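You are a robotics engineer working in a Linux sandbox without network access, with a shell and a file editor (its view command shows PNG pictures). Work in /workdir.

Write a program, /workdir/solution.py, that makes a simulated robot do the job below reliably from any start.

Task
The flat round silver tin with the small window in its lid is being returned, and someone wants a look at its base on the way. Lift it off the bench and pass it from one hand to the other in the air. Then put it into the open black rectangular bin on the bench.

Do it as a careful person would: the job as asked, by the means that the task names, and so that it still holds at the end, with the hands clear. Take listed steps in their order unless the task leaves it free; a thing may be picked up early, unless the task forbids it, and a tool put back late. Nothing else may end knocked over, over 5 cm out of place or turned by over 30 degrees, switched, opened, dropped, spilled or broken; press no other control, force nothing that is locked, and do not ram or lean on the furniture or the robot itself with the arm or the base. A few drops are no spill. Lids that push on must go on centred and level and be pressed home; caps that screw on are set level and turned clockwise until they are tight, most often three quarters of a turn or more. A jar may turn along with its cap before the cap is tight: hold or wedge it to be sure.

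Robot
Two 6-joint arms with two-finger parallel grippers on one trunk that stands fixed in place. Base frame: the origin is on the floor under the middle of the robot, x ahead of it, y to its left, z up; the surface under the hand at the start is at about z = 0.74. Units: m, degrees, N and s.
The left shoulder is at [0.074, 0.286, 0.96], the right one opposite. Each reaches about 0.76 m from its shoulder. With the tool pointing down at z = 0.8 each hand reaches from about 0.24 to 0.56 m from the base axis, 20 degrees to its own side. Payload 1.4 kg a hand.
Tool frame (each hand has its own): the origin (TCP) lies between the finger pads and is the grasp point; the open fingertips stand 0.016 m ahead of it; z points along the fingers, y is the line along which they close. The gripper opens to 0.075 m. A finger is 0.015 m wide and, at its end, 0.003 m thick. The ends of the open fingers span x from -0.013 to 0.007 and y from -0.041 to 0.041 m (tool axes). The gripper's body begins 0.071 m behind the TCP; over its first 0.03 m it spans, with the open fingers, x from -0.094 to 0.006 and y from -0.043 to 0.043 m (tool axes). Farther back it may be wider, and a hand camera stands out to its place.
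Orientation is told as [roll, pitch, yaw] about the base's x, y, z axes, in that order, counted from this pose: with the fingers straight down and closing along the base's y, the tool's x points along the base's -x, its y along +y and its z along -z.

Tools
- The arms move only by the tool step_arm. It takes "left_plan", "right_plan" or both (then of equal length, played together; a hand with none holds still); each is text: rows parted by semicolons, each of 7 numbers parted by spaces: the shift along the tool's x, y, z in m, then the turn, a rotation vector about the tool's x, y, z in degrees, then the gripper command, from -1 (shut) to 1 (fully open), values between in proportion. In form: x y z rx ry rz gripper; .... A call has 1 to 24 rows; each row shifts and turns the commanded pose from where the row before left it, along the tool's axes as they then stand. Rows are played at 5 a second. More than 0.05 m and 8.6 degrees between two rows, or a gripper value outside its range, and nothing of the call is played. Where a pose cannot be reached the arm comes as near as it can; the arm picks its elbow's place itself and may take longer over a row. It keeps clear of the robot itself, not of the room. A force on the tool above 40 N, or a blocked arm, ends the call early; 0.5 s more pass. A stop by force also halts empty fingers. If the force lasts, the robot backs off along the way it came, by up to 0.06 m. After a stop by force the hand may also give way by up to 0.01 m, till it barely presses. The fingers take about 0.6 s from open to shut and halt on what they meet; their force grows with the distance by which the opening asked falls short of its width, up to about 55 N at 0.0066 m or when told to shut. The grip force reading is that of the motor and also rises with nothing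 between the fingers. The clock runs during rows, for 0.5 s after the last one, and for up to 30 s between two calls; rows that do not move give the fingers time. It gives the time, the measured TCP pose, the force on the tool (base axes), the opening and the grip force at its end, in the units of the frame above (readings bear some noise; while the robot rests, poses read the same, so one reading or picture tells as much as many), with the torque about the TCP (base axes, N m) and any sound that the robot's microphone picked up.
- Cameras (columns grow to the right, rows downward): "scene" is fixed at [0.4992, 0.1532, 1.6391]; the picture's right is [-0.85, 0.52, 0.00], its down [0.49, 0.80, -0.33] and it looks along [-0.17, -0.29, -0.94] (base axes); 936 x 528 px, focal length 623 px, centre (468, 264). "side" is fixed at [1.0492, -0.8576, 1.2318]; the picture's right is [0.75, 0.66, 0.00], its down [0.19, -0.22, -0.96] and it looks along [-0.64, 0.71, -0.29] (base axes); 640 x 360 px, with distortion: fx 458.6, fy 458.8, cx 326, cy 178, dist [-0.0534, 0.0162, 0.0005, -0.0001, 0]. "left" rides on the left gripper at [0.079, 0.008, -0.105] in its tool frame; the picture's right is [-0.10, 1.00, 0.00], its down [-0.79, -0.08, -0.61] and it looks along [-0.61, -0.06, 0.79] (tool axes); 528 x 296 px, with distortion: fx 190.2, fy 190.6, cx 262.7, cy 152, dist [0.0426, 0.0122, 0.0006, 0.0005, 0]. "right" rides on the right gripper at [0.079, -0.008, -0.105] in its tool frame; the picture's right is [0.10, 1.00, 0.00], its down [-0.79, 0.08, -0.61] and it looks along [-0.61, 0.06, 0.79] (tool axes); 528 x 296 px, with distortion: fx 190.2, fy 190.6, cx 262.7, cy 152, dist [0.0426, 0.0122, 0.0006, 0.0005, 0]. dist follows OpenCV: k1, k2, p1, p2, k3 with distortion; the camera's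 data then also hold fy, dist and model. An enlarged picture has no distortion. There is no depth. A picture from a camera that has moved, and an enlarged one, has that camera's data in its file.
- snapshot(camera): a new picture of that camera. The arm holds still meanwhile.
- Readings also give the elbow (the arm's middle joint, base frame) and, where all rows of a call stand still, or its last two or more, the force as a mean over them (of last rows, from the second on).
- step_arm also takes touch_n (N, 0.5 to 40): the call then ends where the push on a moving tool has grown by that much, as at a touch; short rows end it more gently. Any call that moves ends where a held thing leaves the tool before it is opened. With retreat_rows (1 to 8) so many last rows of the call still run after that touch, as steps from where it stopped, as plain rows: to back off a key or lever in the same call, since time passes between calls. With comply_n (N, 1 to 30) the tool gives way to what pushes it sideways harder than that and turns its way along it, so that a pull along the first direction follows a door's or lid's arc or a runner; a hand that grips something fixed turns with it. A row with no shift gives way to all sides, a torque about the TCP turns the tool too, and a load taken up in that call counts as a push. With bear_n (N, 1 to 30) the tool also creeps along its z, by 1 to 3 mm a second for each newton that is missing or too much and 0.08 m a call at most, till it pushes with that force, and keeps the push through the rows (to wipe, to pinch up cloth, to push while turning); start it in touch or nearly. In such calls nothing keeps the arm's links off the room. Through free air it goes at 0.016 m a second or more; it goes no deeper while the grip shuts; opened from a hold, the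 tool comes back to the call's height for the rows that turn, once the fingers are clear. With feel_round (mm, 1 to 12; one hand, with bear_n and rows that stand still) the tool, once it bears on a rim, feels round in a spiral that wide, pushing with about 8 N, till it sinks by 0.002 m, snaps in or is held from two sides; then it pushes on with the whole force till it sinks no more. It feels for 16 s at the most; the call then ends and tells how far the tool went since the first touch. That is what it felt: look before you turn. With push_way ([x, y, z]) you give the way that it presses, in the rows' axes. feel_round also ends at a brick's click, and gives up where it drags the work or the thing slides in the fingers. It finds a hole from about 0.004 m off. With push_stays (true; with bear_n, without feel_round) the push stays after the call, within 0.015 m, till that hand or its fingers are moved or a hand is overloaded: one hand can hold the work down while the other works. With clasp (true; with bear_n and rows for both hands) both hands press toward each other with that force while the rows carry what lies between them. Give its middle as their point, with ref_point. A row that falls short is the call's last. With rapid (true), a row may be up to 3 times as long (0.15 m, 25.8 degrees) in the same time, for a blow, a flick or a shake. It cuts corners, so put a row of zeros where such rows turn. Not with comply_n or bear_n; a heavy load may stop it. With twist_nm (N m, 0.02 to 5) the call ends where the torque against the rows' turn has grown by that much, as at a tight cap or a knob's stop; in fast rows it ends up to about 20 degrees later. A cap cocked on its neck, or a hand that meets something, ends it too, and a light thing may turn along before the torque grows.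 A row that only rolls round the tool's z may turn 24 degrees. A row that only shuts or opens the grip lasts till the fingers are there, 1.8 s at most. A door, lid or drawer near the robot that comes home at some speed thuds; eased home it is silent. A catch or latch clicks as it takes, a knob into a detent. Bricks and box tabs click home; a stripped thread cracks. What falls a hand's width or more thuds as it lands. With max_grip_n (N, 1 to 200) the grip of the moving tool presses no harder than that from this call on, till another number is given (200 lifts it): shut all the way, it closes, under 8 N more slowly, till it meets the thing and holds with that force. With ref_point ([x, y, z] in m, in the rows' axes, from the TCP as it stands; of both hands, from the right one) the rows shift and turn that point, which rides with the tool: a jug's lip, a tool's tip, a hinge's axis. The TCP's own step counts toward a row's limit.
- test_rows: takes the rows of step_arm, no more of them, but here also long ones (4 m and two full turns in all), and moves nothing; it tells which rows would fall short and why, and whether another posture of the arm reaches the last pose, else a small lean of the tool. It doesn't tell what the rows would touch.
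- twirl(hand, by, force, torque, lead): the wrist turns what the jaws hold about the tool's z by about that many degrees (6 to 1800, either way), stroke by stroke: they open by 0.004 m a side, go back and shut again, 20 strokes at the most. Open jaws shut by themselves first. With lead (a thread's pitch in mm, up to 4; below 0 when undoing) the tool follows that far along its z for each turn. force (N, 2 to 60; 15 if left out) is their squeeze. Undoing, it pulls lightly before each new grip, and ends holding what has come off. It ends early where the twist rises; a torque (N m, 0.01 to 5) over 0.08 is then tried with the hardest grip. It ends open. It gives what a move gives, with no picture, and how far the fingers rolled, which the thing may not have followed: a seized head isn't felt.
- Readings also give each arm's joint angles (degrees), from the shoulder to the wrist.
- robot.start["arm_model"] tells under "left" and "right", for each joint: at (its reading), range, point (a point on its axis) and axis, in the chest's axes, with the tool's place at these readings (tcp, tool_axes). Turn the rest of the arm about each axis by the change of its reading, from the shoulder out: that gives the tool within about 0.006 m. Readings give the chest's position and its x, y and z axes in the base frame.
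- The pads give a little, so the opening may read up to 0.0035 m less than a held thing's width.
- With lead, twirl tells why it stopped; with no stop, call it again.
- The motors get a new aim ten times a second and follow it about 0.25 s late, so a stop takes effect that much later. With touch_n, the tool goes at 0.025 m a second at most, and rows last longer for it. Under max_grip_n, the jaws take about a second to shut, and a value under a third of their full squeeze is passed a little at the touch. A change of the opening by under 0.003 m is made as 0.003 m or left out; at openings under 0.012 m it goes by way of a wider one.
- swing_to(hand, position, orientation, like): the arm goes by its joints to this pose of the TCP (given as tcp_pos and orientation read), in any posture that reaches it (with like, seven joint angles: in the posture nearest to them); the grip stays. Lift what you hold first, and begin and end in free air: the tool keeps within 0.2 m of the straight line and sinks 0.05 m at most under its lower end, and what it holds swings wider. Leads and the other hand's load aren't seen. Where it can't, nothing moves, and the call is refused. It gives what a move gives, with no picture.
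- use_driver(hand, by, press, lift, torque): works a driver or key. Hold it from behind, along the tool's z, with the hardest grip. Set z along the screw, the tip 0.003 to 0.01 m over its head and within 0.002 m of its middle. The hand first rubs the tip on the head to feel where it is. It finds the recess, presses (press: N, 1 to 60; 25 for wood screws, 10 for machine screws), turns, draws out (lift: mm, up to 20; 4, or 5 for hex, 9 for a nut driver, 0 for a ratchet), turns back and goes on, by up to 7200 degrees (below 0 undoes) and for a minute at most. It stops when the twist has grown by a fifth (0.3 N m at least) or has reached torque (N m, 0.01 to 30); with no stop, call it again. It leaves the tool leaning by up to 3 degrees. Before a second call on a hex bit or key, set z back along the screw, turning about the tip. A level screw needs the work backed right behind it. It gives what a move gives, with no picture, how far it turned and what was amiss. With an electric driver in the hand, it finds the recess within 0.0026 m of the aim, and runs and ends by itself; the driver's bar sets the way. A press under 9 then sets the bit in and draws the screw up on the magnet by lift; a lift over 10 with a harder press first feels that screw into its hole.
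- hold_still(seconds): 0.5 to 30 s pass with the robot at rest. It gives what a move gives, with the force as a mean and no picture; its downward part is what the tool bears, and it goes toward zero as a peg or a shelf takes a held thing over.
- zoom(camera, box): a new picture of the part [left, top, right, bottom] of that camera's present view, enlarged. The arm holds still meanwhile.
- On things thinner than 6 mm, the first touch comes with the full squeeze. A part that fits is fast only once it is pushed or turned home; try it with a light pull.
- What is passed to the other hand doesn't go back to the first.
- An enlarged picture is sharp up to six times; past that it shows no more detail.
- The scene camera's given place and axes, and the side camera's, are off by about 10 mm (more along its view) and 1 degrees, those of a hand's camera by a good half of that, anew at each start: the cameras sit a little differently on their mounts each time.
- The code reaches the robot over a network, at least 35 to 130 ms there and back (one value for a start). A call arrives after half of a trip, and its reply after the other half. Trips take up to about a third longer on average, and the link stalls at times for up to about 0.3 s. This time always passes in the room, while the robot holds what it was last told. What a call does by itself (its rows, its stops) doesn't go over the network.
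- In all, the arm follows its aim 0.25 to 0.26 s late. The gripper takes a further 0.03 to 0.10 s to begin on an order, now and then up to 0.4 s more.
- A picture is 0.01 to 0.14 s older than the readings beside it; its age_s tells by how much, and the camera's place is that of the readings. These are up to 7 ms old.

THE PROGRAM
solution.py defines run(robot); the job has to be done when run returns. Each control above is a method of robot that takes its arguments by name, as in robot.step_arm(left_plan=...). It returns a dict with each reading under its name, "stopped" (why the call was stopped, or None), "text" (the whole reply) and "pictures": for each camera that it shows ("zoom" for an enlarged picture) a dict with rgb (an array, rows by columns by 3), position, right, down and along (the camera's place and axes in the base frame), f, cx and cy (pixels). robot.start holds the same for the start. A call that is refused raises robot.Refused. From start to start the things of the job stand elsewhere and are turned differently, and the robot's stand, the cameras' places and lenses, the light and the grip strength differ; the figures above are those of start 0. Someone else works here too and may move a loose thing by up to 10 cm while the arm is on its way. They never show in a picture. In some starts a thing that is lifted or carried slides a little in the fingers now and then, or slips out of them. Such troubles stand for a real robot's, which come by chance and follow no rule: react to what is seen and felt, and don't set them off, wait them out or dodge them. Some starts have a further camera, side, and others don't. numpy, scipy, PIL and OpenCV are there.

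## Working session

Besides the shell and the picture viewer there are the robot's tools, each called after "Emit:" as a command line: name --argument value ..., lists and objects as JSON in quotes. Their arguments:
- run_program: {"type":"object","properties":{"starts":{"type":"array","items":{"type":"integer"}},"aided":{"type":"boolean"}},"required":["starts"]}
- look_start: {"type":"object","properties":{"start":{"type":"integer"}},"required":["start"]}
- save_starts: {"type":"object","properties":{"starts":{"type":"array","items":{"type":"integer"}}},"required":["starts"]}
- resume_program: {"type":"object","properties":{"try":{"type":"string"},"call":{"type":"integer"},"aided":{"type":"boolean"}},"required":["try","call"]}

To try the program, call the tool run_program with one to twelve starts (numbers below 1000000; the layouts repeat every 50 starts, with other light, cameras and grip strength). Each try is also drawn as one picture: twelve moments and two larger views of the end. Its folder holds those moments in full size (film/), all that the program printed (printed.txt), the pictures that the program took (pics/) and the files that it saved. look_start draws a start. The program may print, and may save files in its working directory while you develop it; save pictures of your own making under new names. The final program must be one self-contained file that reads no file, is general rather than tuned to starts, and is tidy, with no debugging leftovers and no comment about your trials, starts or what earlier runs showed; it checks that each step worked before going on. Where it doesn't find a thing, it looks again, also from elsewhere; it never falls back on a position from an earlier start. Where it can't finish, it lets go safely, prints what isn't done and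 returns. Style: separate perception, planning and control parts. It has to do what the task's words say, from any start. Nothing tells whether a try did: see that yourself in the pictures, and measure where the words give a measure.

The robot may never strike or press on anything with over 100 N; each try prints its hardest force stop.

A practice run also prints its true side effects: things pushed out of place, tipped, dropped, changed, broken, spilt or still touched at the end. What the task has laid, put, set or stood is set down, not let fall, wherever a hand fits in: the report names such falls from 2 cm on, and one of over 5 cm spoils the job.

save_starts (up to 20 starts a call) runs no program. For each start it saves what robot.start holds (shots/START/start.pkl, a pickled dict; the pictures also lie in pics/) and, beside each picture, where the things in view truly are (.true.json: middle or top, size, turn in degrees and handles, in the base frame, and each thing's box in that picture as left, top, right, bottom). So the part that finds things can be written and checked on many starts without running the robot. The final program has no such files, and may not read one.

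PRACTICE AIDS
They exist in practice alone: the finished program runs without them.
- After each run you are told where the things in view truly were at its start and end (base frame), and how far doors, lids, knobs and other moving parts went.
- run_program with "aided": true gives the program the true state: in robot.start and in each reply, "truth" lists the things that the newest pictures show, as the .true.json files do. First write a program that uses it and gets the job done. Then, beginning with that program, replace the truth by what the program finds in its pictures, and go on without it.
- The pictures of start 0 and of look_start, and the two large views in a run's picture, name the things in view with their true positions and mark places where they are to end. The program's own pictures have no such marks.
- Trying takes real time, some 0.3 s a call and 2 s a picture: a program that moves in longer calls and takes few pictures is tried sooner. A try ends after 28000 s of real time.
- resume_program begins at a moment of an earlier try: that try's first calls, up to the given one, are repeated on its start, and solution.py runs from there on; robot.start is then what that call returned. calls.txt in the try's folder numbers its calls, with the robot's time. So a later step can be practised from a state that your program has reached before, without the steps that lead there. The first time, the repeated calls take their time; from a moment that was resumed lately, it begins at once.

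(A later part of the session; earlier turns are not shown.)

```bash
cd /workdir && sed -n 480,930p solution.py
```

```text
    return seen and tool.inverse() * seen


def places_near(centre, reach, step, heights=(0.0,)):
    """Level grids of places round `centre`, at these heights over it."""
    offsets = np.arange(-reach, reach + step / 2, step)
    return centre + grid(offsets, offsets, heights)


def bench_places(step, height):
    """A grid at this height over the part of the bench that the arms can get at."""
    return grid(np.arange(0.2, 0.83, step), np.arange(-0.55, 0.55, step), [BENCH_Z + height])


def on_bench(view, point, height):
    """Where the camera's ray through `point` comes down to this height over the bench."""
    ray = point - view.pose.at
    return view.pose.at + ray * (BENCH_Z + height - view.pose.at[2]) / ray[2]


def find_clutter(view, tin):
    """Places round the tin where the picture shows something of another colour than wood or grey."""
    places = places_near(tin.at, 0.1, 0.004)
    view.hide(tin_hull(tin))
    tones, in_sight = view.tones_at(places)
    colours = tones[:, 1:]
    wood = np.median(colours[in_sight], axis=0)
    share = np.clip(colours @ wood / (wood @ wood), -0.3, 1.6)
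    strange = in_sight & (np.linalg.norm(colours - share[:, None] * wood, axis=1) > 0.4)
    side = round(len(places) ** 0.5)
    solid = cv2.morphologyEx(strange.reshape(side, side).astype(np.uint8), cv2.MORPH_OPEN, np.ones((2, 2)))
    return places[solid.ravel() > 0]


# ---- The bin: its frame lies on the bench under its middle ----------------------------

BIN_CORNERS = np.c_[np.array([(1, -1), (1, 1), (-1, 1), (-1, -1)]) * BIN_HALF, np.zeros(4)]
BIN_SIDES = [(BIN_CORNERS[index], BIN_CORNERS[(index + 1) % 4], outward)
             for index, outward in enumerate(spokes(4))]


def floor_outline(camera):
    """The edges between the bin's floor and its darker walls that can be seen through its mouth."""
    corners = BIN_CORNERS - np.sign(BIN_CORNERS) * BIN_WALL + UP * BIN_FLOOR
    edges = Outline.joined([Outline.of_line(corners[index], corners[(index + 1) % 4], 16, -outward, BRIGHTNESS)
                            for index, outward in enumerate(spokes(4))])
    at_rim = edges.points + (camera - edges.points) * (BIN_HEIGHT - BIN_FLOOR) / (camera[2] - BIN_FLOOR)
    return edges.where((np.abs(at_rim[:, :2]) < BIN_HALF - BIN_WALL - 0.004).all(axis=1))


def bin_outline(camera):
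    """The bin's silhouette, with the redder bench beyond it, and the edges of its lighter rim and floor."""
    rim = UP * BIN_HEIGHT
    facing = [(camera - start) @ outward > 0 for start, _, outward in BIN_SIDES]
    parts = [floor_outline(camera)]
    for index, (start, end, outward) in enumerate(BIN_SIDES):
        trim = 0.008 * unit(end - start)
        first, last = start + trim, end - trim
        count = round(np.linalg.norm(end - start) / 0.008)
        foot = 0 if facing[index] else rim
        parts.append(Outline.of_line(first + foot, last + foot, count, outward, WOOD_TONE))
        if facing[index]:
            parts.append(Outline.of_line(first + rim, last + rim, count // 2, -outward, BRIGHTNESS))
        else:
            inner = rim - BIN_WALL * outward
            parts.append(Outline.of_line(first + inner, last + inner, count // 2, outward, BRIGHTNESS))
        if facing[index] != facing[index - 1]:
            corner = start - 0.001 * np.sign(start)
            beyond = np.sign(start)
            parts.append(Outline.of_line(corner + 0.1 * rim, corner + 0.9 * rim, 7, beyond, WOOD_TONE))
    return Outline.joined(parts)


def fit_bin(view, rough, slant):
    """The bin near a rough pose, within about `slant` degrees of level and about as far below the camera."""
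    camera = view.pose.at

    def place(change):
        pose = rough.nudged(change * [1, 1, 0, 1, 1, 1])
        scale = (camera[2] - rough.at[2] - change[2]) / pose.inward(camera)[2]
        return Pose(camera + scale * (pose.at - camera), pose.axes)

    return fit_outline(view, place, bin_outline, np.array([0.015, 0.015, 0.012, slant, slant, 4.0]),
                       0.03 * view.pixels_per_metre(rough.at))


def bin_likeness(view, places, axes):
    """How much the picture looks like a colourless box on redder or brighter ground at each place."""
    contrast, seen, inner_tones = [], [], []
    for start, end, outward in BIN_SIDES:
        side = np.linspace(start, end, 11)[1::2]
        facing = (view.pose.at - places - axes @ start) @ (axes @ outward) > 0
        inner, inner_seen = view.tones_at(places[:, None] + (side - 0.011 * outward + UP * BIN_HEIGHT) @ axes.T)
        outer, outer_seen = view.tones_at(places[:, None] + (side + 0.011 * outward) @ axes.T
                                          + ~facing[:, None, None] * BIN_HEIGHT * axes[:, 2])
        step = outer - inner
        contrast.append(np.tanh((step[..., 1] + 0.4 * np.maximum(step[..., 0], 0)) / 0.2))
        seen.append(inner_seen & outer_seen)
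        inner_tones.append(inner)
    contrast, seen, inner_tones = (np.concatenate(part, axis=1) for part in (contrast, seen, inner_tones))
    redness = inner_tones[..., 1]
    uneven = mean_where(np.abs(redness - mean_where(redness, seen)[:, None]), seen)
    return (mean_where(contrast, seen) - 2 * uneven) * np.minimum(seen.mean(axis=1) / 0.7, 1)


def find_bin(view, places, slant, yaws=None):
    """The bin near one of these places and yaws, standing within about `slant` degrees of level, or None.

    Of fits that are about as good, the one nearest to the middle of the places is taken.
    """
    tones, in_sight = view.tones_at(places[:, None] + UP * BIN_HEIGHT + 0.04 * spokes(8))
    redness = tones[..., 1]
    plain = mean_where(np.abs(redness - mean_where(redness, in_sight)[:, None]), in_sight) < 0.08
    likely = places[plain & in_sight.any(axis=1) & (mean_where(redness, in_sight) < 0.25)]
    if len(likely) == 0:
        return None
    middle, extent = places.mean(axis=0), np.linalg.norm(np.ptp(places, axis=0)) / 2
    yaws = np.arange(0, 180, 7.5) if yaws is None else yaws
    scores = np.array([bin_likeness(view, likely, turn("z", yaw)) for yaw in yaws])
    found = []
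    for index in best_apart(scores.max(axis=0), likely, 0.018, 10):
        fit = fit_bin(view, upright(*likely[index], yaws[scores[:, index].argmax()]), slant)
        likeness = bin_likeness(view, fit.pose.at[None], fit.pose.axes)[0]
        if fit.fitting > 0.55 and fit.in_sight > 0.35 and likeness > 0.35:
            aside = np.linalg.norm((fit.pose.at - middle)[:2]) / extent
            above = (view.pose.at[2] - middle[2] - fit.pose.inward(view.pose.at)[2]) / 0.03
            found.append((likeness + fit.fitting - 0.3 * aside ** 2 - 0.2 * above ** 2, fit.pose))
    return best_of(found)


# ======================================================================================
# Planning
# ======================================================================================

class Kinematics:
    """One arm: a turning base, three pitch joints in one plane, a sideways wrist and a roll.

    `skew` turns the tool's axes as the motors tell them into the axes that it truly has.
    """

    MOVING = [0, 1, 3, 4, 5, 6]

    def __init__(self, start, side):
        model = start["arm_model"][side]
        chest = Pose(np.array(start["chest position"]), np.array(start["chest axes"]).T)
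        self.flip = np.diag([1.0, 1.0 if side == "right" else -1.0, 1.0])
        self.skew = np.eye(3)
        self.home = np.array(model["at"])[self.MOVING]
        self.limits = np.array(model["range"])[self.MOVING]
        self.pivots = chest.outward(np.array(model["point"])[self.MOVING])
        self.axes = unit(np.array(model["axis"])[self.MOVING] @ chest.axes.T)
        tool_axes = Rotation.from_matrix(np.array(model["tool_axes"]).T).as_matrix()
        self.tool = chest * Pose(np.array(model["tcp"]), tool_axes)
        wrist = self.pivots[5] + self.axes[5] * ((self.pivots[4] - self.pivots[5]) @ self.axes[5])
        self.wrist_in_tool = self.tool.inward(wrist)
        self.base = self.pivots[0] * [1, 1, 0]
        self.shoulder = np.array([np.linalg.norm((self.pivots[1] - self.base)[:2]), self.pivots[1][2]])
        self.links = np.linalg.norm(np.diff([*self.pivots[1:4], wrist], axis=0), axis=1)
        self.signs = np.sign([self.axes[0] @ UP, 1, 1, 1,
                              np.cross(self.axes[4], self.tool.axes[:, 2]) @ self.axes[1],
                              self.axes[5] @ self.tool.axes[:, 2]])
        self.zero = self.home - self.signs * self._angles(self.tool.at, self.tool.axes)[0]

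    def own(self, pose):
        """This arm's counterpart of a pose that is given for the right arm."""
        return Pose(self.flip @ pose.at, self.flip @ pose.axes @ self.flip)

    def _angles(self, at, axes):
        """Geometric joint angles for tool poses, and the reach that is left over."""
        upper, fore, last = self.links
        axes = axes @ self.skew.T
        wrist = at + axes @ self.wrist_in_tool - self.base
        outward = unit(wrist * [1, 1, 0])
        across = np.cross(UP, outward)
        x, z = axes[..., 0], axes[..., 2]
        pitch = np.arctan2((z * outward).sum(-1), z[..., 2])
        pitch = np.where(pitch < -np.pi / 4, pitch + 2 * np.pi, pitch)
        out = (wrist * outward).sum(-1) - last * np.sin(pitch) - self.shoulder[0]
        rise = wrist[..., 2] - last * np.cos(pitch) - self.shoulder[1]
        span = np.hypot(out, rise)
        elbow = np.arccos(np.clip((span ** 2 - upper ** 2 - fore ** 2) / (2 * upper * fore), -1, 1))
        shoulder = np.arctan2(out, rise) - np.arctan2(fore * np.sin(elbow), upper + fore * np.cos(elbow))
        unrolled = np.cos(pitch)[..., None] * outward - np.sin(pitch)[..., None] * UP
        angles = [np.arctan2(outward[..., 1], outward[..., 0]), shoulder, elbow, pitch - shoulder - elbow,
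                  np.arcsin(np.clip((z * across).sum(-1), -1, 1)),
                  np.arctan2((x * np.cross(z, unrolled)).sum(-1), (x * unrolled).sum(-1))]
        return np.degrees(np.stack(angles, axis=-1)), upper + fore - span

    def joints(self, pose):
        return self.zero + self.signs * self._angles(pose.at, pose.axes)[0]

    def slack(self, at, axes):
        """How far tool poses lie inside the arm's range, in metres; a joint's degree counts 3 mm."""
        angles, reach = self._angles(at, axes)
        joints = self.zero + self.signs * angles
        inside = np.minimum(joints - self.limits[:, 0], self.limits[:, 1] - joints).min(axis=-1)
        return np.minimum(reach, 0.003 * (inside - 1))

    def least_slack(self, poses):
        return self.slack(np.array([pose.at for pose in poses]), np.array([pose.axes for pose in poses])).min()

    def pose(self, joints):
        pose = self.tool.turned(self.skew)
        for pivot, axis, change in reversed(list(zip(self.pivots, self.axes, joints - self.home))):
            rotation = turn_by(axis * change)
            pose = Pose(pivot - rotation @ pivot, rotation) * pose
        return pose


# ---- Shapes ---------------------------------------------------------------------------

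# Slices of a finger, in mm: z, how far its wedge reaches along -x, and its thickness.
FINGER_SLICES = [(16, -6, 3), (6, -14, 5), (-4, -23, 7), (-14, -32, 10), (-24, -41, 14),
                 (-34, -51, 19), (-44, -64, 24), (-54, -93, 28), (-63, -93, 28)]
LOWEST_FINGER_CORNER = np.array([0.0065, 0.0, 0.016])


def hand_points(opening):
    """Points on the surface of a hand, with its wrist and camera, in the tool frame."""
    half = 500 * opening
    points = [(x, side * y, z) for z, far, thick in FINGER_SLICES for side in (1, -1)
              for y in (half, half + thick) for x in np.linspace(far, 7, int((7 - far) / 12) + 2)]
    points += [(x, y, z) for z in (-63, -73, -83) for x in np.linspace(-94, 7, 9) for y in np.linspace(-43, 43, 7)
               if x in (-94, 7) or abs(y) == 43]
    points += [(30 * x - 44, 30 * y, z) for x, y, _ in spokes(10) for z in range(-95, -190, -15)]
    points += [(-94, y, -104) for y in (-18, 0, 18)]
    points += [(x, 0, -113) for x in range(-8, 80, 12)]
    points += [(88 + x, y, z - 115) for x, z in ((14, 2), (2, -14), (-14, -2), (-2, 14)) for y in (-19, 0, 19)]
    return np.array(points) / 1000


OPEN_HAND = hand_points(FULL_OPENING)


def beyond_corner(a, b):
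    """Signed distance from a corner, for points that lie `a` and `b` beyond its two faces."""
    return np.where(np.minimum(a, b) > 0, np.sqrt(a * a + b * b), np.maximum(a, b))


def beyond_walls(points):
    """How far points in the bin's frame lie outside the middle of its walls, seen from above."""
    x, y = (np.abs(points[..., axis]) - (BIN_HALF[axis] - BIN_WALL / 2) for axis in (0, 1))
    return beyond_corner(x, y)


def wall_room(points, spot):
    """How far points in the bin's frame keep from its walls; below 0 if a wall parts them from the `spot`."""
    aside = np.sign(beyond_walls(spot)) * beyond_walls(points) - BIN_WALL / 2
    return beyond_corner(aside, points[..., 2] - BIN_HEIGHT)


def lies_in(bin_pose, point):
    return bool(beyond_walls(bin_pose.inward(point)) < 0)


def rim_grip(tilt):
    """The tool in the tin's frame, gripping across it from above and leaning back by `tilt`."""
    axes = turn("y", -tilt) @ POINTING_DOWN
    lowest = (OPEN_HAND @ axes[2]).min()
    return Pose(np.array([-axes[0] @ LOWEST_FINGER_CORNER, 0.0, 0.005 - TIN_HEIGHT / 2 - lowest]), axes)


def face_grip(heading, hand_up):
    """The tool in the tin's frame, gripping lid and base; its y points up or down as `hand_up` is 1 or -1."""
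    ahead = turn("z", heading)[:, 0]
    axes = np.stack([np.cross(hand_up * UP, ahead), hand_up * UP, ahead], axis=1)
    return Pose(axes @ [0.003, 0.0, -0.017], axes)


def shortfall(value, wanted):
    return np.maximum(wanted - value, 0)


def cheapest(options):
    return best_of([(-cost, choice) for cost, choice in options])


# ---- Picking up -----------------------------------------------------------------------

TRUNK_FRONT = 0.15
CAMERA_IN_TOOL = np.array([0.079, 0.0, -0.105])
# A steep hand leaves no room for the other one; a flat hand's camera keeps its fingers off the bench.
TILT_COSTS = np.array([(0, 25), (15, 6), (25, 1), (35, 0), (45, 1), (52.5, 4), (55, 7), (57.5, 13)]).T


@dataclass
class Pick:
    """A way to take the tin off the bench: the heading of the approach and the hand's tilt."""

    heading: float
    tilt: float

    def grip(self, tin_at):
        return upright(*tin_at, self.heading) * rim_grip(self.tilt)

    def hover(self, tin_at):
        """Just short of the grip, with the fingers above the lid and the camera high enough to see it."""
        grip = self.grip(tin_at)
        rise = max(0.028, tin_at[2] + 0.072 - grip.outward(CAMERA_IN_TOOL)[2])
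        return grip.shifted(turn("z", self.heading) @ [-0.032, 0.0, rise])

    def overlook(self, tin_at):
        """Above all that stands near, with the tin and its surroundings in the camera's sight."""
        tilt = min(self.tilt, 40)
        axes = turn("yz", [-tilt, self.heading]) @ POINTING_DOWN
        camera = tin_at + 0.26 * turn("yz", [-tilt - 17, self.heading]) @ UP
        return Pose(camera - axes @ CAMERA_IN_TOOL, axes)


def plan_pick(arm, tin_at, bin_pose, clutter, rough=False):
    """The reachable pick that keeps clear of the bin, the clutter and the robot, or None.

    Where the places are only `rough`, a pick that just fails is good enough to go and look.
    """
    doubt = 0.04 if rough else 0.0
    radial = bearing(tin_at - arm.base)
    spot = bin_pose.inward(tin_at)
    near = cKDTree(clutter) if len(clutter) else None
    options = []
    for swing, tilt in grid(np.arange(-80, 81, 10), np.arange(0, 57.6, 2.5)):
        pick = Pick(radial + swing, tilt)
        grip, hover, overlook = pick.grip(tin_at), pick.hover(tin_at), pick.overlook(tin_at)
        stations = [grip, grip.toward(hover, 0.5), hover, hover.toward(overlook, 0.4), overlook]
        slack = arm.least_slack(stations)
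        if slack < -0.004 - doubt or arm.least_slack([overlook]) < -doubt / 4:
            continue
        points = np.vstack([station.outward(OPEN_HAND) for station in stations])
        room = min(points[:, 0].min() - TRUNK_FRONT, wall_room(bin_pose.inward(points), spot).min())
        if room < 0.002 - doubt:
            continue
        leeway = 1.0 if near is None else near.query(points[points[:, 2] < tin_at[2] + 0.04])[0].min()
        cost = (np.interp(tilt, *TILT_COSTS) + 0.04 * abs(swing) + 400 * shortfall(slack, 0.015)
                + 300 * shortfall(room, 0.03) + 2000 * shortfall(room, 0.012)
                + 200 * shortfall(leeway, 0.025) + 1000 * shortfall(leeway, 0.012))
        options.append((cost, pick))
    return cheapest(options)


# ---- Showing and passing; poses are given for the right arm, or with it as the giver ---

REST = Pose(np.array([0.33, -0.33, 0.98]), turn("y", -15) @ POINTING_DOWN)
LOOKOUTS = [REST, Pose(np.array([0.42, -0.14, 0.98]), REST.axes)]
SHOWING_PLACE = np.array([0.50, -0.18, 0.97])
RECEIVING_GRIP = face_grip(195, -1)
IN_LINE = 0.09


def plan_showing(arm, held):
    """A tool pose that turns the held tin's base out to the room."""
    options = []
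    for heading, spin in grid(np.arange(-30, 31, 15), np.arange(60, 301, 15)):
        tool = arm.own(Pose(SHOWING_PLACE, turn("zyz", [spin, -90, heading]))) * held.inverse()
        options.append((1000 * shortfall(arm.least_slack([tool]), 0.045) + 0.2 * abs(heading) + 0.02 * spin, tool))
    return cheapest(options)


@dataclass
class Receiving:
    """The taking hand's way to a tin that the other hand holds by its rim."""

    tin: Pose
    in_tin: Pose

    def grip(self, short=0.0):
        grip = self.tin * self.in_tin
        return grip.shifted(-short * grip.axes[:, 2])

    def overlook(self):
        """From above and well back, where the camera sees the lid."""
        lid_side = np.sign(self.in_tin.axes[2, 1])
        raised = self.grip().turned(turn("x", 25 * lid_side))
        return raised.shifted(raised.axes @ [0.0, 0.055 * lid_side, -0.145])


def plan_passing(giver, taker, held, bin_pose):
    """Where to pass the tin: in easy reach of both arms and, if that can be, not over the bin."""
    options = []
    for x, y, yaw in grid([0.38, 0.42, 0.46], [-0.17, -0.13, -0.09, -0.05], [60, 70, 80, 90]):
        way = Receiving(giver.own(Pose(np.array([x, y, 0.93]), turn("yz", [-20, yaw]))), giver.own(RECEIVING_GRIP))
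        slack = min(giver.least_slack([way.tin * held.inverse()]),
                    taker.least_slack([way.overlook(), way.grip(IN_LINE), way.grip()]))
        aside = beyond_walls(bin_pose.inward(way.tin.at))
        options.append((300 * shortfall(slack, 0.045) + 40 * shortfall(aside, 0.07) + 0.01 * abs(yaw - 80) - y, way))
    return cheapest(options)


# ---- Laying down ----------------------------------------------------------------------

LOOKING_DISTANCE = 0.17
RIM_DISTANCE = 0.09
BIN_SPOTS = grid(np.arange(-0.04, 0.041, 0.005), np.arange(-0.072, 0.073, 0.008), [BIN_FLOOR])
# Roll and lean of the hand. Leaning round a tin that is held by its faces lifts the fingers' wedges over the rim.
HAND_TURNS = [(0, 0), *product((-90, 90), (0, 11, 22))]


@dataclass
class Placing:
    """A way to set the tin down: the tool in the bin's frame at the touch, and its way in and out."""

    tool: Pose
    way_out: np.ndarray
    opening: float

    def station(self, bin_pose, distance):
        return bin_pose * self.tool.shifted(distance * self.way_out)


def resting_height(slant):
    """Height of the tin's middle when it stands on its edge, `slant` degrees from lying flat."""
    return TIN_RADIUS * np.sin(np.radians(slant)) + TIN_HEIGHT / 2 * np.cos(np.radians(slant))


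def plan_placing(arm, bin_pose, spots, held, grip_width, present):
    """The reachable way to one of the `spots` (in the bin's frame) that is clear of the walls, or None.

    It leaves the tin as flat as it can, and of like ways it takes the one nearest to the `present`
    tool pose. The hand stays on the robot's side of the bin's far edge, where tall things may stand.
    """
    opening = min(grip_width + 0.03, FULL_OPENING)
    body = np.vstack([hand_points(opening), tin_hull(held)])
    radial = bearing(bin_pose.at - arm.base)
    far_edge = bin_pose.outward(BIN_CORNERS)[:, 0].max()
    options = []
    for swing, tilt, (roll, lean) in product(range(-70, 71, 10), range(0, 56, 5), HAND_TURNS):
        world_axes = turn("yz", [-tilt, radial + swing]) @ POINTING_DOWN @ turn("yz", [-lean, roll])
        slant = angle_between(world_axes @ held.axes[:, 2], UP)
        if slant > 62:
            continue
        axes = bin_pose.axes.T @ world_axes
        way_out = unit(UP - axes[:, 2])
        ats = spots + resting_height(slant) * UP - axes @ held.at
        slack = np.min([arm.slack(bin_pose.outward(ats + distance * way_out),
                                  np.broadcast_to(world_axes, (len(ats), 3, 3)))
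                        for distance in (0, RIM_DISTANCE, LOOKING_DISTANCE)], axis=0)
        ats, slack = ats[slack > 0.002], slack[slack > 0.002]
        if len(ats) == 0:
            continue
        points = np.vstack([body @ axes.T + distance * way_out for distance in (0, 0.015, 0.03, 0.05)])
        low = points[points[:, 2] + ats[0, 2] < BIN_HEIGHT + 0.025]
        room = wall_room(ats[:, None] + low, spots[0]).min(axis=1)
        behind = far_edge - bin_pose.outward(ats + 0.05 * way_out)[:, 0] - (body @ world_axes.T)[:, 0].max()
        costs = (0.06 * slant + 0.012 * abs(swing) + 0.005 * present.gap_to(Pose(present.at, world_axes))[1]
                 + 300 * shortfall(slack, 0.018) + 150 * shortfall(room, 0.022) + 500 * shortfall(room, 0.012)
                 + 100 * shortfall(behind, 0.04) * (far_edge > 0.6))
        best = int(costs.argmin())
        options.append((costs[best], Placing(Pose(ats[best], axes), way_out, opening)))
    return cheapest(options)


# ======================================================================================
# Control
```

```bash
cd /workdir && cat src/d_control.py src/e_job.py
```

```text
# ======================================================================================
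# Control
# ======================================================================================

ROWS_PER_CALL = 24
ROW_SHIFT = 0.04
ROW_TURN = 7.5
WRIST_PLAY = 3.0
CORRECTION = 0.01
GRIP_FORCE = 35
CLEAR_HEIGHT = BENCH_Z + BIN_HEIGHT + 0.07


class Setback(Exception):
    """A step did not work out, but may on another attempt."""


class Impasse(Exception):
    """The job can't be finished."""


def evenly_along(path, pace):
    """Poses along `path` (a function of 0 to 1) that lie one row apart at this share of full speed."""
    shares = np.linspace(0, 1, 25)
    poses = [path(share) for share in shares]
    gaps = np.array([a.gap_to(b) for a, b in zip(poses, poses[1:])])
    rows = np.r_[0, np.cumsum((gaps / [ROW_SHIFT, ROW_TURN]).max(axis=1) / pace + 1e-9)]
    marks = np.linspace(0, rows[-1], int(rows[-1]) + 2)
    return [path(share) for share in np.interp(marks, rows, shares)]


class Hand:
    """One arm with its gripper and camera. `held` is the tin's pose in the tool frame, or None."""

    def __init__(self, robot, side):
        self.robot, self.side = robot, side
        self.arm = Kinematics(robot.start, side)
        self.asked_opening = FULL_OPENING
        self.held = None
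        self.held_width = 0.0
        self._take_readings(robot.start)
        picture = robot.start["pictures"][side]
        self.told_mount = self.reading.inverse() * camera_pose(picture)
        self.mount = find_mount(picture, self.told_mount, self.opening)

    @property
    def pose(self):
        return self.reading.turned(self.arm.skew)

    def _take_readings(self, reply):
        self.reading = Pose(np.array(reply[f"{self.side}_tcp_pos"]),
                            turn("xyz", reply[f"{self.side}_orientation"]) @ POINTING_DOWN)
        self.opening = reply[f"{self.side}_grip_width"]
        if self.held is not None and self.opening < 0.6 * self.held_width:
            self.held = None
            raise Setback(f"the tin slipped out of the {self.side} hand")

    def _play(self, poses, **limits):
        """Lead the tool from the first of these poses through the others."""
        poses = [pose.turned(self.arm.skew.T) for pose in poses]
        grip = 2 * self.asked_opening / FULL_OPENING - 1
        rows = [" ".join(f"{value:.5f}" for value in (*step.at, *turn_vector(step.axes), grip))
                for step in (a.inverse() * b for a, b in zip(poses, poses[1:]))]
        for first in range(0, len(rows), ROWS_PER_CALL):
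            plan = "; ".join(rows[first:first + ROWS_PER_CALL])
            reply = self.robot.step_arm(**{f"{self.side}_plan": plan}, **limits)
            self._take_readings(reply)
            if reply["stopped"]:
                self.wait(1.5)
                raise Setback(f"the {self.side} arm {reply['stopped']}")

    def wait(self, seconds):
        self._take_readings(self.robot.hold_still(seconds=seconds))

    def slide(self, goal, pace=1.0):
        """Move in a straight line."""
        start = self.pose
        self._play(evenly_along(lambda share: start.toward(goal, share), pace))

    def settle(self, goal, within, pace=1.0, corrections=3):
        """Slide to `goal`, and make up for what the soft joints fall short unless something is in the way.

        Corrections are short, since stuck joints come loose with a jump, and leave out small turns.
        Tells how far the command has got ahead of the tool.
        """
        distance, angle = self.pose.gap_to(goal)
        overreach = np.zeros(3)
        for longest in [np.inf] + [CORRECTION] * corrections:
            if distance < within and angle < WRIST_PLAY:
                break
            aim = self.pose.toward(goal, 1.0 if distance < longest else longest / distance).at
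            self.slide(Pose(aim, goal.axes if angle > WRIST_PLAY else self.pose.axes), pace)
            distance, angle = self.pose.gap_to(goal)
            overreach += aim - self.pose.at
            if distance > 0.035:
                break
        if distance > within + 0.01 or angle > 10:
            raise Setback(f"the {self.side} hand can't get to where it is needed")
        return overreach

    def travel(self, goal, within=0.02):
        """Move through free air with all joints turning evenly, which keeps them in range."""
        distance, angle = self.pose.gap_to(goal)
        if distance > within or angle > 5:
            start, end = self.arm.joints(self.pose), self.arm.joints(goal)
            self._play(evenly_along(lambda share: self.arm.pose(start + share * (end - start)), 1.0))
        distance, angle = self.pose.gap_to(goal)
        if distance > within or angle > 5:
            self.settle(goal, within)

    def rise(self):
        """Go straight up till the hand, with what it holds, is well above what stands on the bench."""
        body = OPEN_HAND if self.held is None else np.vstack([OPEN_HAND, tin_hull(self.held)])
        missing = CLEAR_HEIGHT - self.pose.outward(body)[:, 2].min()
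        if missing > 0.015:
            self.slide(self.pose.shifted(missing * UP), 0.7)

    def park(self):
        self.rise()
        if self.held is None:
            self.asked_opening = FULL_OPENING
        self.travel(self.arm.own(REST), 0.03)

    def open(self, opening=FULL_OPENING):
        """Open the fingers, and make sure that they have."""
        self.held, self.asked_opening = None, opening
        for _ in range(3):
            self._play([self.pose] * 2)
            if self.opening > opening - 0.004:
                return
        raise Setback(f"the {self.side} hand doesn't open")

    def grasp(self, held, width):
        """Shut the fingers on the tin, which should then be this wide and sit about as in `held`."""
        self.asked_opening = 0.0
        self._play([self.pose] * 2, max_grip_n=GRIP_FORCE)
        self.wait(0.5)
        if not -0.0055 < self.opening - width < 0.003:
            self.open()
            raise Setback(f"the {self.side} hand missed the tin")
        self.held, self.held_width = Pose(held.at * [1, 0, 1], held.axes), self.opening

    def look(self):
        """A picture from the hand's camera; it also tells anew how a held tin sits."""
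        picture = self.robot.snapshot(camera=self.side)["pictures"][self.side]
        self.reading = camera_pose(picture) * self.told_mount.inverse()
        view = View(picture, self.pose * self.mount)
        note("look", hand=self)
        view.hide_gripper(self.pose, self.opening)
        if self.held is not None:
            self.held = find_held_tin(view, self.pose, self.held) or self.held
            view.hide(tin_hull(self.pose * self.held))
        return view

    def level_by(self, seen):
        """Learn the tool's skew from a thing that truly stands level; tell where that thing then is."""
        in_tool = self.pose.inverse() * seen
        self.arm.skew = self.reading.axes.T @ turn_between(seen.axes[:, 2], UP) @ self.pose.axes
        return self.pose * in_tool


# ======================================================================================
# The job
# ======================================================================================

ATTEMPTS = 12
# A hand camera that is some degrees off its reading sees the bench this much higher or lower.
SEEMING_HEIGHTS = (-0.03, -0.015, 0.0, 0.015, 0.03)


class Job:
    """The steps in their order. After a setback it goes on from wherever the tin then is."""

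    def __init__(self, robot):
        self.robot = robot
        self.hands = [Hand(robot, side) for side in ("right", "left")]
        self.bin = None
        self.free_spots = []
        self.dead_ends = []
        self.lid_up = True
        self.lifted = self.shown = self.placed = False
        self.taker = None

    @property
    def holder(self):
        return next((hand for hand in self.hands if hand.held is not None), None)

    def do(self):
        if self.persist(self.carry_on, ATTEMPTS):
            print("Done: the tin was passed from hand to hand and lies in the bin.")
        else:
            self.persist(self.draw_back, 3)
            self.tell_what_is_left()

    def persist(self, work, attempts):
        """Take the work up again after each setback; tell whether it got done."""
        for _ in range(attempts):
            try:
                work()
                return True
            except (Setback, self.robot.Refused) as setback:
                note("SETBACK", why=setback)
                print(f"Setback: {setback}.")
            except Impasse as impasse:
                print(f"Can't go on: {impasse}.")
                break
        return False

    def carry_on(self):
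        if self.holder is None:
            tin_at = self.survey()
            self.placed = self.taker is not None and lies_in(self.bin, tin_at)
            if not self.placed:
                self.pick_up(tin_at)
        if not self.placed:
            if not self.shown:
                self.show_base()
            if self.taker is None:
                self.pass_over()
            self.put_in_bin()
        self.park()

    def park(self):
        for hand in self.hands:
            hand.park()

    # ---- Looking --------------------------------------------------------------------

    def views(self):
        """Pictures of the bench from one place after another, each with how far it may be out of level."""
        self.park()
        for camera in ("scene", "side"):
            if camera in self.robot.start["pictures"]:
                picture = self.robot.snapshot(camera=camera)["pictures"][camera]
                yield View(picture, camera_pose(picture)), FIXED_CAMERA_SLANT
        for hand in self.hands:
            for lookout in LOOKOUTS:
                hand.travel(hand.arm.own(lookout))
                yield hand.look(), HAND_CAMERA_SLANT
            hand.park()

    def spot_tin(self, view, places, slant):
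        """The tin lying flat near one of these places, or None. Once handled, it may lie on its lid."""
        for lid_up in (True, False) if self.lifted else (True,):
            tin = find_tin(view, places, slant, lid_up)
            if tin:
                self.lid_up = lid_up
                return tin
        return None

    def survey(self):
        """Find the bin and, unless a hand holds it, the tin; tell roughly where the tin lies."""
        places = bench_places(0.005, TIN_HEIGHT / 2)
        for dead_end in self.dead_ends:
            places = places[np.linalg.norm(places - dead_end, axis=1) > 0.06]
        bin_pose = tin_at = None
        for view, slant in self.views():
            seen = bin_pose is None and find_bin(view, view.near(bench_places(0.01, 0.0)), slant)
            if seen:
                self.bin = bin_pose = upright(*on_bench(view, seen.at, 0.0), bearing(seen.axes[:, 0]))
            if self.holder is None and tin_at is None:
                seen = self.spot_tin(view, view.near(places), slant)
                tin_at = on_bench(view, seen.at, TIN_HEIGHT / 2) if seen else None
            note("survey", bin=bin_pose, tin=tin_at, lid_up=self.lid_up)
            if bin_pose and (self.holder or tin_at is not None):
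                return tin_at
        raise Impasse("no tin is to be seen lying within reach" if bin_pose else "the bin is nowhere to be seen")

    def dead_end(self, place, why):
        """A setback after which the tin is no longer sought at this place."""
        self.dead_ends.append(place)
        return Setback(why)

    # ---- Picking up -----------------------------------------------------------------

    def choose_hand(self, tin_at):
        """A hand that reaches the tin, with its way to it. Once passed, the tin stays with the taker."""
        def detour(hand):
            return np.linalg.norm(tin_at - hand.arm.base) - np.linalg.norm(self.bin.at - hand.arm.base)

        for hand in [self.taker] if self.taker else sorted(self.hands, key=detour):
            pick = plan_pick(hand.arm, tin_at, self.bin, [], rough=True)
            if pick:
                return hand, pick
        raise self.dead_end(tin_at, "what looks like the tin lies out of reach")

    def size_up(self, hand, pick, rough):
        """From the overlook, or else from beside it, tell where the tin truly lies and how to take it."""
        for aside in ([0.0, 0.0, 0.0], [-0.02, 0.05, 0.03], [-0.02, -0.05, 0.03]):
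            hand.travel(pick.overlook(rough).shifted(turn("z", pick.heading) @ aside))
            view = hand.look()
            seen = self.spot_tin(view, places_near(rough, 0.13, 0.005, SEEMING_HEIGHTS), HAND_CAMERA_SLANT)
            if seen:
                break
        else:
            raise self.dead_end(rough, "the tin is not where it was seen")
        clutter = seen.inward(find_clutter(view, seen))
        tin = hand.level_by(seen)
        if np.linalg.norm(tin.at - rough) < 0.05:
            self.bin = self.bin.shifted(tin.at - rough)
        pick = plan_pick(hand.arm, tin.at, self.bin, tin.outward(clutter))
        note("size up", hand=hand, tin=tin, bin=self.bin, clutter=len(clutter), pick=pick, lid_up=self.lid_up)
        if pick is None:
            raise Setback("there is no way to the tin")
        return tin.at, pick

    def line_up(self, hand, pick, tin_at):
        """Hover before the tin till two looks agree on where it lies; tell where that is."""
        for glance in range(4):
            hand.settle(pick.hover(tin_at), 0.003, 0.7)
            seen = find_tin(hand.look(), places_near(tin_at, 0.02, 0.004), HAND_CAMERA_SLANT, self.lid_up)
            if seen is None or np.linalg.norm(seen.at - tin_at) > 0.02:
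                break
            before, tin_at = tin_at, hand.level_by(seen).at
            note("line up", hand=hand, tin=tin_at)
            if glance > 0 and np.linalg.norm(tin_at - before) < 0.003:
                return tin_at
            hand.wait(0.5)
        raise Setback("the tin has moved")

    def pick_up(self, rough):
        hand, pick = self.choose_hand(rough)
        for other in self.hands:
            if other is not hand:
                other.park()
        tin_at, pick = self.size_up(hand, pick, rough)
        hand.travel(pick.overlook(tin_at))
        tin_at = self.line_up(hand, pick, tin_at)
        hand.settle(pick.grip(tin_at), 0.004, 0.25, corrections=5)
        hand.grasp(hand.pose.inverse() * upright(*tin_at, pick.heading), 2 * TIN_RADIUS)
        self.lifted = True
        self.free_spots = [tin_at * [1, 1, 0] + UP * BENCH_Z]
        hand.slide(hand.pose.shifted(0.04 * UP), 0.5)
        hand.slide(pick.overlook(tin_at), 0.7)
        hand.look()

    # ---- Showing and passing --------------------------------------------------------

    def show_base(self):
        hand = self.holder
        hand.rise()
        if self.lid_up:
            hand.travel(plan_showing(hand.arm, hand.held))
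        hand.wait(2.0)
        self.shown = True

    def receive(self, giver, taker, way):
        """Bring the taking hand to the tin, looking again on the way, and shut it there."""
        taker.travel(way.overlook())
        seen = find_offered_tin(taker.look(), way.tin, giver.held, 0.04)
        if seen:
            # From afar, the taker's skew spoils its view along the lid as much as the readings are off.
            way.tin = Pose(way.tin.outward(way.tin.inward(seen.at) * [0.5, 0.5, 1.0]), way.tin.axes)
        taker.slide(way.grip(IN_LINE))
        try:
            for short, reach, pace in ((0.045, 0.03, 0.4), (0.015, 0.02, 0.4), (0.003, 0.015, 0.25)):
                taker.settle(way.grip(short), 0.006, pace)
                way.tin = find_offered_tin(taker.look(), way.tin, giver.held, reach) or way.tin
            taker.settle(way.grip(), 0.003, 0.25)
            taker.grasp(Pose(taker.pose.inward(way.tin.at), way.in_tin.axes.T), TIN_HEIGHT)
        except Setback:
            taker.open()
            taker.slide(way.grip(IN_LINE), 0.5)
            raise

    def pass_over(self):
        giver = self.holder
        taker = next(hand for hand in self.hands if hand is not giver)
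        taker.park()
        giver.wait(0.5)
        way = plan_passing(giver.arm, taker.arm, giver.held, self.bin)
        giver.travel(way.tin * giver.held.inverse())
        giver.look()
        giver.wait(0.5)
        way.tin = giver.pose * giver.held
        note("passing", tin=way.tin)
        self.free_spots.append(way.tin.at * [1, 1, 0] + UP * BENCH_Z)
        self.receive(giver, taker, way)
        self.taker = taker
        away = (giver.pose * giver.held).axes @ [-0.06, 0.0, 0.04]
        giver.open()
        giver.slide(giver.pose.shifted(away), 0.5)
        giver.park()
        taker.wait(0.5)
        taker.look()

    # ---- Putting down ---------------------------------------------------------------

    def plan_way_down(self, hand, spots):
        placing = plan_placing(hand.arm, self.bin, spots, hand.held, hand.opening, hand.pose)
        if placing is None:
            raise Setback("there is no way to set the tin down")
        note("placing", tool=self.bin * placing.tool, held=hand.held)
        return placing

    def spot_bin(self, view):
        """The bin in a hand camera's view: about where it was last seen, else farther off, else None."""
        yaw = bearing(self.bin.axes[:, 0])
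        for reach, yaws in ((0.05, np.arange(-8, 9, 4)), (0.13, np.arange(-45, 46, 7.5))):
            seen = find_bin(view, places_near(self.bin.at, reach, 0.01), HAND_CAMERA_SLANT, yaw + yaws)
            if seen:
                return seen
        return None

    def sight_bin(self, hand):
        """From over the bin, or else from higher up, learn where it stands as this hand sees it."""
        self.bin = self.bin.shifted((BENCH_Z - self.bin.at[2]) * UP)
        hand.travel(self.plan_way_down(hand, BIN_SPOTS).station(self.bin, LOOKING_DISTANCE))
        seen = self.spot_bin(hand.look())
        if seen is None:
            hand.slide(hand.pose.shifted(np.array([-0.02, 0.0, 0.06])))
            seen = self.spot_bin(hand.look())
        if seen is None:
            self.survey()
            raise Setback("the bin was not where it had been seen")
        self.bin = hand.level_by(seen)
        note("follow bin", hand=hand, bin=self.bin)

    def follow_bin(self, hand):
        """Blend what the hand sees of the bin from close by, which may be too little, into what is known."""
        seen = self.spot_bin(hand.look())
        if seen is None:
            return
        seen = hand.level_by(seen)
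        note("follow bin", hand=hand, seen=seen, bin=self.bin)
        if self.bin.gap_to(seen)[0] > 0.03:
            self.bin = seen
            raise Setback("the bin has moved")
        self.bin = self.bin.toward(seen, 0.45)

    def set_down(self, hand, placing, doubt):
        """Lower the tin onto ground whose height is in `doubt` by so much, let it go and draw the hand out."""
        hand.settle(placing.station(self.bin, RIM_DISTANCE), 0.003, 0.7)
        hand.settle(placing.station(self.bin, 0.03), 0.005, 0.35, corrections=2)
        overreach = hand.settle(placing.station(self.bin, 0).shifted(-0.004 * UP), doubt, 0.15, corrections=1)
        note("down", gap=hand.pose.at - placing.station(self.bin, 0).at, overreach=overreach)
        hand.slide(hand.pose.shifted(-0.6 * overreach), 0.5)
        hand.open(placing.opening)
        hand.slide(placing.station(self.bin, 0.05), 0.2)
        hand.slide(placing.station(self.bin, LOOKING_DISTANCE), 0.6)

    def put_in_bin(self):
        hand = self.holder
        hand.rise()
        self.sight_bin(hand)
        placing = self.plan_way_down(hand, BIN_SPOTS)
        hand.travel(placing.station(self.bin, LOOKING_DISTANCE))
        for distance in (RIM_DISTANCE + 0.03, RIM_DISTANCE):
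            hand.settle(placing.station(self.bin, distance), 0.005, 0.7)
            self.follow_bin(hand)
        self.set_down(hand, placing, 0.008)
        view = hand.look()
        bin_pose = self.spot_bin(view)
        tin = bin_pose and self.spot_tin(view, bin_pose.outward(BIN_SPOTS + UP * TIN_HEIGHT / 2), HAND_CAMERA_SLANT)
        note("check", tin=tin)
        if tin is None or not lies_in(bin_pose, tin.at):
            raise Setback("the tin is not yet seen in the bin")
        self.placed = True

    def draw_back(self):
        """Lay a held tin on a free part of the bench, and take the hands away."""
        self.park()
        hand = self.holder
        if hand:
            placing = self.plan_way_down(hand, self.bin.inward(self.free_spots))
            hand.travel(placing.station(self.bin, LOOKING_DISTANCE))
            self.set_down(hand, placing, 0.022)
            hand.park()

    def tell_what_is_left(self):
        steps = {"lifting the tin": self.lifted, "showing its base": self.shown,
                 "passing it to the other hand": self.taker is not None,
                 "putting it in the bin": self.placed, "letting it go": self.holder is None}
        print("Not done:", ", ".join(step for step, done in steps.items() if not done) or "drawing the hands back")


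def run(robot):
    Job(robot).do()
```

```bash
cd /workdir && cat src/z_dev.py; cat t54.py; cat devlib.py; cat binset.py; cat runs/030/*601*/printed.txt 2>/dev/null || ls runs/030
```

```text
# ---- development only ----
import pickle as _pickle, time as _time, traceback as _tb
np.set_printoptions(precision=1, suppress=True, linewidth=200)
_LOG = []
_TRUTH = {}

def _fmt(v):
    if isinstance(v, Pose):
        return "(%s z%s yaw %.0f)" % (v.at * 1000, v.axes[:, 2] * 57.3, bearing(v.axes[:, 0]))
    if isinstance(v, Sighting):
        return "%s sight %.2f fit %.2f" % (_fmt(v.pose), v.in_sight, v.fitting)
    if isinstance(v, Hand):
        return "%s skew %s" % (_fmt(v.pose), turn_vector(v.arm.skew))
    if isinstance(v, np.ndarray):
        return str(v * 1000)
    if isinstance(v, float):
        return "%.4f" % v
    return str(v)

_TEXT, _NOTES = [], []
def _say(*a): _TEXT.append(" ".join(str(x) for x in a))
def _plain(v):
    if isinstance(v, Pose): return (v.at, v.axes)
    if isinstance(v, Sighting): return (v.pose.at, v.pose.axes, v.in_sight, v.fitting)
    if isinstance(v, Hand): return dict(side=v.side, reading=_plain(v.reading), skew=v.arm.skew, mount=_plain(v.mount), opening=v.opening, held=_plain(v.held))
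    if isinstance(v, (np.ndarray, float, int, str, bool, type(None))): return v
    return str(v)

def note(what, **values):
    _NOTES.append((len(_LOG) - 1, what, {k: _plain(v) for k, v in values.items()}))
    if what != "look" and not what.endswith("?"): _say("##", what, " ".join("%s=%s" % (k, _fmt(v)) for k, v in values.items()))

class _Proxy:
    def __init__(self, robot):
        self._robot, self.start, self.Refused = robot, robot.start, robot.Refused
        _LOG.append(("start", {}, robot.start))
    def __getattr__(self, name):
        def call(**kw):
            reply = getattr(self._robot, name)(**kw)
            _LOG.append((name, kw, reply))
            n = len(_LOG) - 1
            if name in ("step_arm", "hold_still"):
                side = "left" if "left_plan" in kw else "right"
                odd = {k: v for k, v in reply.items() if not k.startswith(("left_", "right_", "chest", "left joints", "right joints")) and k not in ("text", "t", "pictures", "truth") and v}
                _say("%3d t%5.1f %s %s rows %d %s at %s F %s w %.1f/%.1f q %s %s" % (n, reply["t"], name[:4], side[0], kw.get(side + "_plan", "").count(";") + 1,
                      {k: v for k, v in kw.items() if "plan" not in k} or "", np.array(reply[side + "_tcp_pos"]) * 1000, reply[side + "_wrist_force"],
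                      reply["left_grip_width"] * 1000, reply["right_grip_width"] * 1000, np.round(reply[side + "_joint angles"]).astype(int)[[0, 1, 3, 4, 5, 6]], odd or ""))
            else:
                t = [x for x in reply.get("truth", []) if x["name"] in ("desiccant tin", "returns bin")] if isinstance(reply.get("truth"), list) else []
                _say("%3d %s %s" % (n, name, kw), " ".join("%s %s yaw %s tilt %s" % (x["name"][-3:], x["centre"], x["yaw"], x["tilt"]) for x in t))
            return reply
        return call

_run = run
def run(robot):
    try:
        _run(_Proxy(robot))
    except Exception:
        print(_tb.format_exc())
    open("dev.txt", "w").write("\n".join(_TEXT) + "\n")
    _pickle.dump(_NOTES, open("notes.pkl", "wb"))
    _pickle.dump(_LOG, open("log.pkl", "wb"))
import json, sys
import lib
from lib import *
from PIL import Image
exec(open('src/d_control.py').read())
N=[]
lib.note=lambda w,**k: N.append((w,k))
d='runs/030_start601/pics/'
def pic(n):
    p=json.load(open(d+n+'.json')); p['rgb']=np.array(Image.open(d+n+'.png').convert('RGB')); return p
start=pickle.load(open('shots/601/start.pkl','rb'))
class R: pass
R.start=start
h=Hand(R,'left'); print('mount',(h.told_mount.inverse()*h.mount).at*1e3)
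b=upright(.435,.135,.74,115)
held=Pose(np.array([-.0015,0,.019]), RECEIVING_GRIP.axes.T)
ims=[]
for n in ('062_left','067_left','071_left','073_left','079_left','085_left','087_left','097_left'):
    p=pic(n)
    h.reading=camera_pose(p)*h.told_mount.inverse(); h.opening=.0246 if n<'097' else .0546; h.arm.skew=np.eye(3)
    v=View(p,h.pose*h.mount); v.hide_gripper(h.pose,h.opening)
    if n<'097':
        held=find_held_tin(v,h.pose,held) or held
        v.hide(tin_hull(h.pose*held))
    N.clear()
    seen=find_bin(v,places_near(b.at,.05,.01),5.0,bearing(b.axes[:,0])+np.arange(-8,9,4))
    print(n,'tool',h.pose.at*1e3,'z',h.pose.axes[:,2]*57.3,'held',held.at*1e3,'q',h.arm.joints(h.pose))
    for w,k in N: print('    ',k['fit'].pose.at*1e3,k['fit'].pose.axes[:,2]*57.3,'yaw %.0f sight %.2f fit %.2f like %.2f'%(bearing(k['fit'].pose.axes[:,0]),k['fit'].in_sight,k['fit'].fitting,k['likeness']),'<<<' if k['fit'].pose is seen else '')
    items=[(b.outward(bin_outline(b.inward(v.pose.at)).points),(0,0,255))]
    if seen: items.append((seen.outward(bin_outline(seen.inward(v.pose.at)).points),(0,255,0)))
    ims.append(label(draw(p,v,items),n))
sheet(ims,3,'viz/h601.png')
import numpy as np, pickle, time
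from scipy.spatial.transform import Rotation as Rot
np.set_printoptions(precision=4,suppress=True,linewidth=160)
R0=np.diag([-1.,1,-1])
def ori2R(o): return Rot.from_euler('xyz',o,degrees=True).as_matrix()@R0
def R2ori(R): return Rot.from_matrix(R@R0.T).as_euler('xyz',degrees=True)
def Rz(a): return Rot.from_euler('z',a,degrees=True).as_matrix()
def Ry(a): return Rot.from_euler('y',a,degrees=True).as_matrix()
def Rx(a): return Rot.from_euler('x',a,degrees=True).as_matrix()
def pose(r,h): return np.array(r[h+'_tcp_pos']),ori2R(r[h+'_orientation'])
def rows(p0,Ra,p1,Rb,g,step=0.03,ang=7):
    rv=Rot.from_matrix(Ra.T@Rb).as_rotvec()
    n=int(max(1,np.ceil(np.linalg.norm(p1-p0)/step),np.ceil(np.degrees(np.linalg.norm(rv))/ang)))
    out=[]
    for k in range(n):
        Rk=Ra@Rot.from_rotvec(rv*k/n).as_matrix()
        out.append(np.r_[Rk.T@(p1-p0)/n,np.degrees(rv)/n,g])
    return out
def txt(rs): return '; '.join(' '.join('%.5f'%v for v in r) for r in rs)
class B:
    def __init__(s,robot):
        s.r=robot; s.last=robot.start; s.cmd={h:pose(robot.start,h) for h in('left','right')}; s.g={'left':1,'right':1}; s.log=[]
    def go(s,h,p,R,g=None,step=0.03,ang=7,**kw):
        if g is not None: s.g[h]=g
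        p=np.array(p,float)
        rs=rows(*s.cmd[h],p,R,s.g[h],step,ang)
        for k in range(0,len(rs),24):
            s.last=s.r.step_arm(**{h+'_plan':txt(rs[k:k+24])},**kw)
            if s.last['stopped']: print('STOP',s.last['stopped'])
        s.cmd[h]=(p,R)
        pm,Rm=pose(s.last,h)
        print(h,'t',s.last['t'],'cmd',p,'err',pm-p,np.degrees(Rot.from_matrix(Rm@R.T).as_rotvec()).round(1),'F',s.last[h+'_wrist_force'],'w',s.last[h+'_grip_width'],s.last[h+'_finger_force'],'q',s.last[h+'_joint angles'])
        return s.last
    def keep(s,name,r):
        s.log.append((name,r)); pickle.dump(s.log,open('log.pkl','wb'))
def proj(c,P):
    d=np.atleast_2d(P)-c['position']; z=d@c['along']; x=d@c['right']/z; y=d@c['down']/z
    if 'dist' in c:
        k1,k2,p1,p2,k3=c['dist']; r2=x*x+y*y; m=1+k1*r2+k2*r2*r2+k3*r2**3
        x,y=x*m+2*p1*x*y+p2*(r2+2*x*x),y*m+p1*(r2+2*y*y)+2*p2*x*y
    return np.c_[c['cx']+c['f']*x,c['cy']+c.get('fy',c['f'])*y]
import lib
from lib import *
import os
np.set_printoptions(precision=0)
def get(*pref):
    cases=[]
    for run in sorted(os.listdir('runs')):
        if not run.startswith(pref): continue
        log,notes=load_run(run)
        ks=sorted({k for k,w,v in notes if w=='bin?' and log[k][1]['camera'] in('left','right')})
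        for k in ks:
            v,tool,h,pic=hand_view(run,k,skew=False)
            if h['held'] is None: continue
            hf=[x for kk,w,x in notes if kk==k and w=='held'][0]
            held=P(hf['held']); v.hide(tin_hull(tool*held))
            tb,tt=truth(log[k][2],'returns bin'),truth(log[k][2],'desiccant tin')
            if not(tb and tt): continue
            cases.append((run,k,v,tool*held,tb,tt))
    return cases
N=[]
lib.note=lambda w,**k: N.append((w,k))
def evaluate(name,cases,wl=1):
    rng=np.random.default_rng(0); E=[];F=[];L=[];T=[];t0=time.time(); W=[]
    for run,k,v,tin,tb,tt in cases:
        o,dy=rng.uniform(-.02,.02,3)*[1,1,.5],rng.uniform(-3,3)
        b=np.array(tb['centre'])*[1,1,0]+[0,0,.74]; N.clear()
        lib.find_bin(v,places_near(b+o,0.05,0.01,[-.015,0,.015]),5.0,tb['yaw']+dy+np.arange(-8,9,4))
        err=lambda x:(x['fit'].pose.inward(tin.at)-upright(*b,tb['yaw']).inward(tt['centre']))*1e3
        x=max((x for _,x in N),key=lambda x:x['fit'].fitting+wl*x['likeness'])
        E.append(err(x)); F.append(x['fit'].fitting); L.append(x['likeness']); T.append(angle_between(tin.axes[:,2],x['fit'].pose.axes[:,2])-tt['tilt'])
        W.append(max([y['fit'].fitting+wl*y['likeness'] for _,y in N if np.linalg.norm(err(y))>20]+[0])-F[-1]-wl*L[-1])
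    E=np.array(E); n=np.linalg.norm(E,axis=1)
    print(name,'mean',E.mean(0),'std',np.round(E.std(0),1).tolist(),'med %.1f'%np.median(n),np.sort(n)[-5:],'tilt %.1f/%.1f'%(np.mean(T),np.std(T)),'fit',np.sort(F)[:3]*100,'lik',np.sort(L)[:3]*100,'margin',np.sort(W)[-4:]*100,[cases[i][0][-2:]+':%d'%cases[i][1] for i in np.argsort(-n)[:3]],'%.2fs'%((time.time()-t0)/len(E)),flush=True)ls: cannot access 'runs/030': No such file or directory
```

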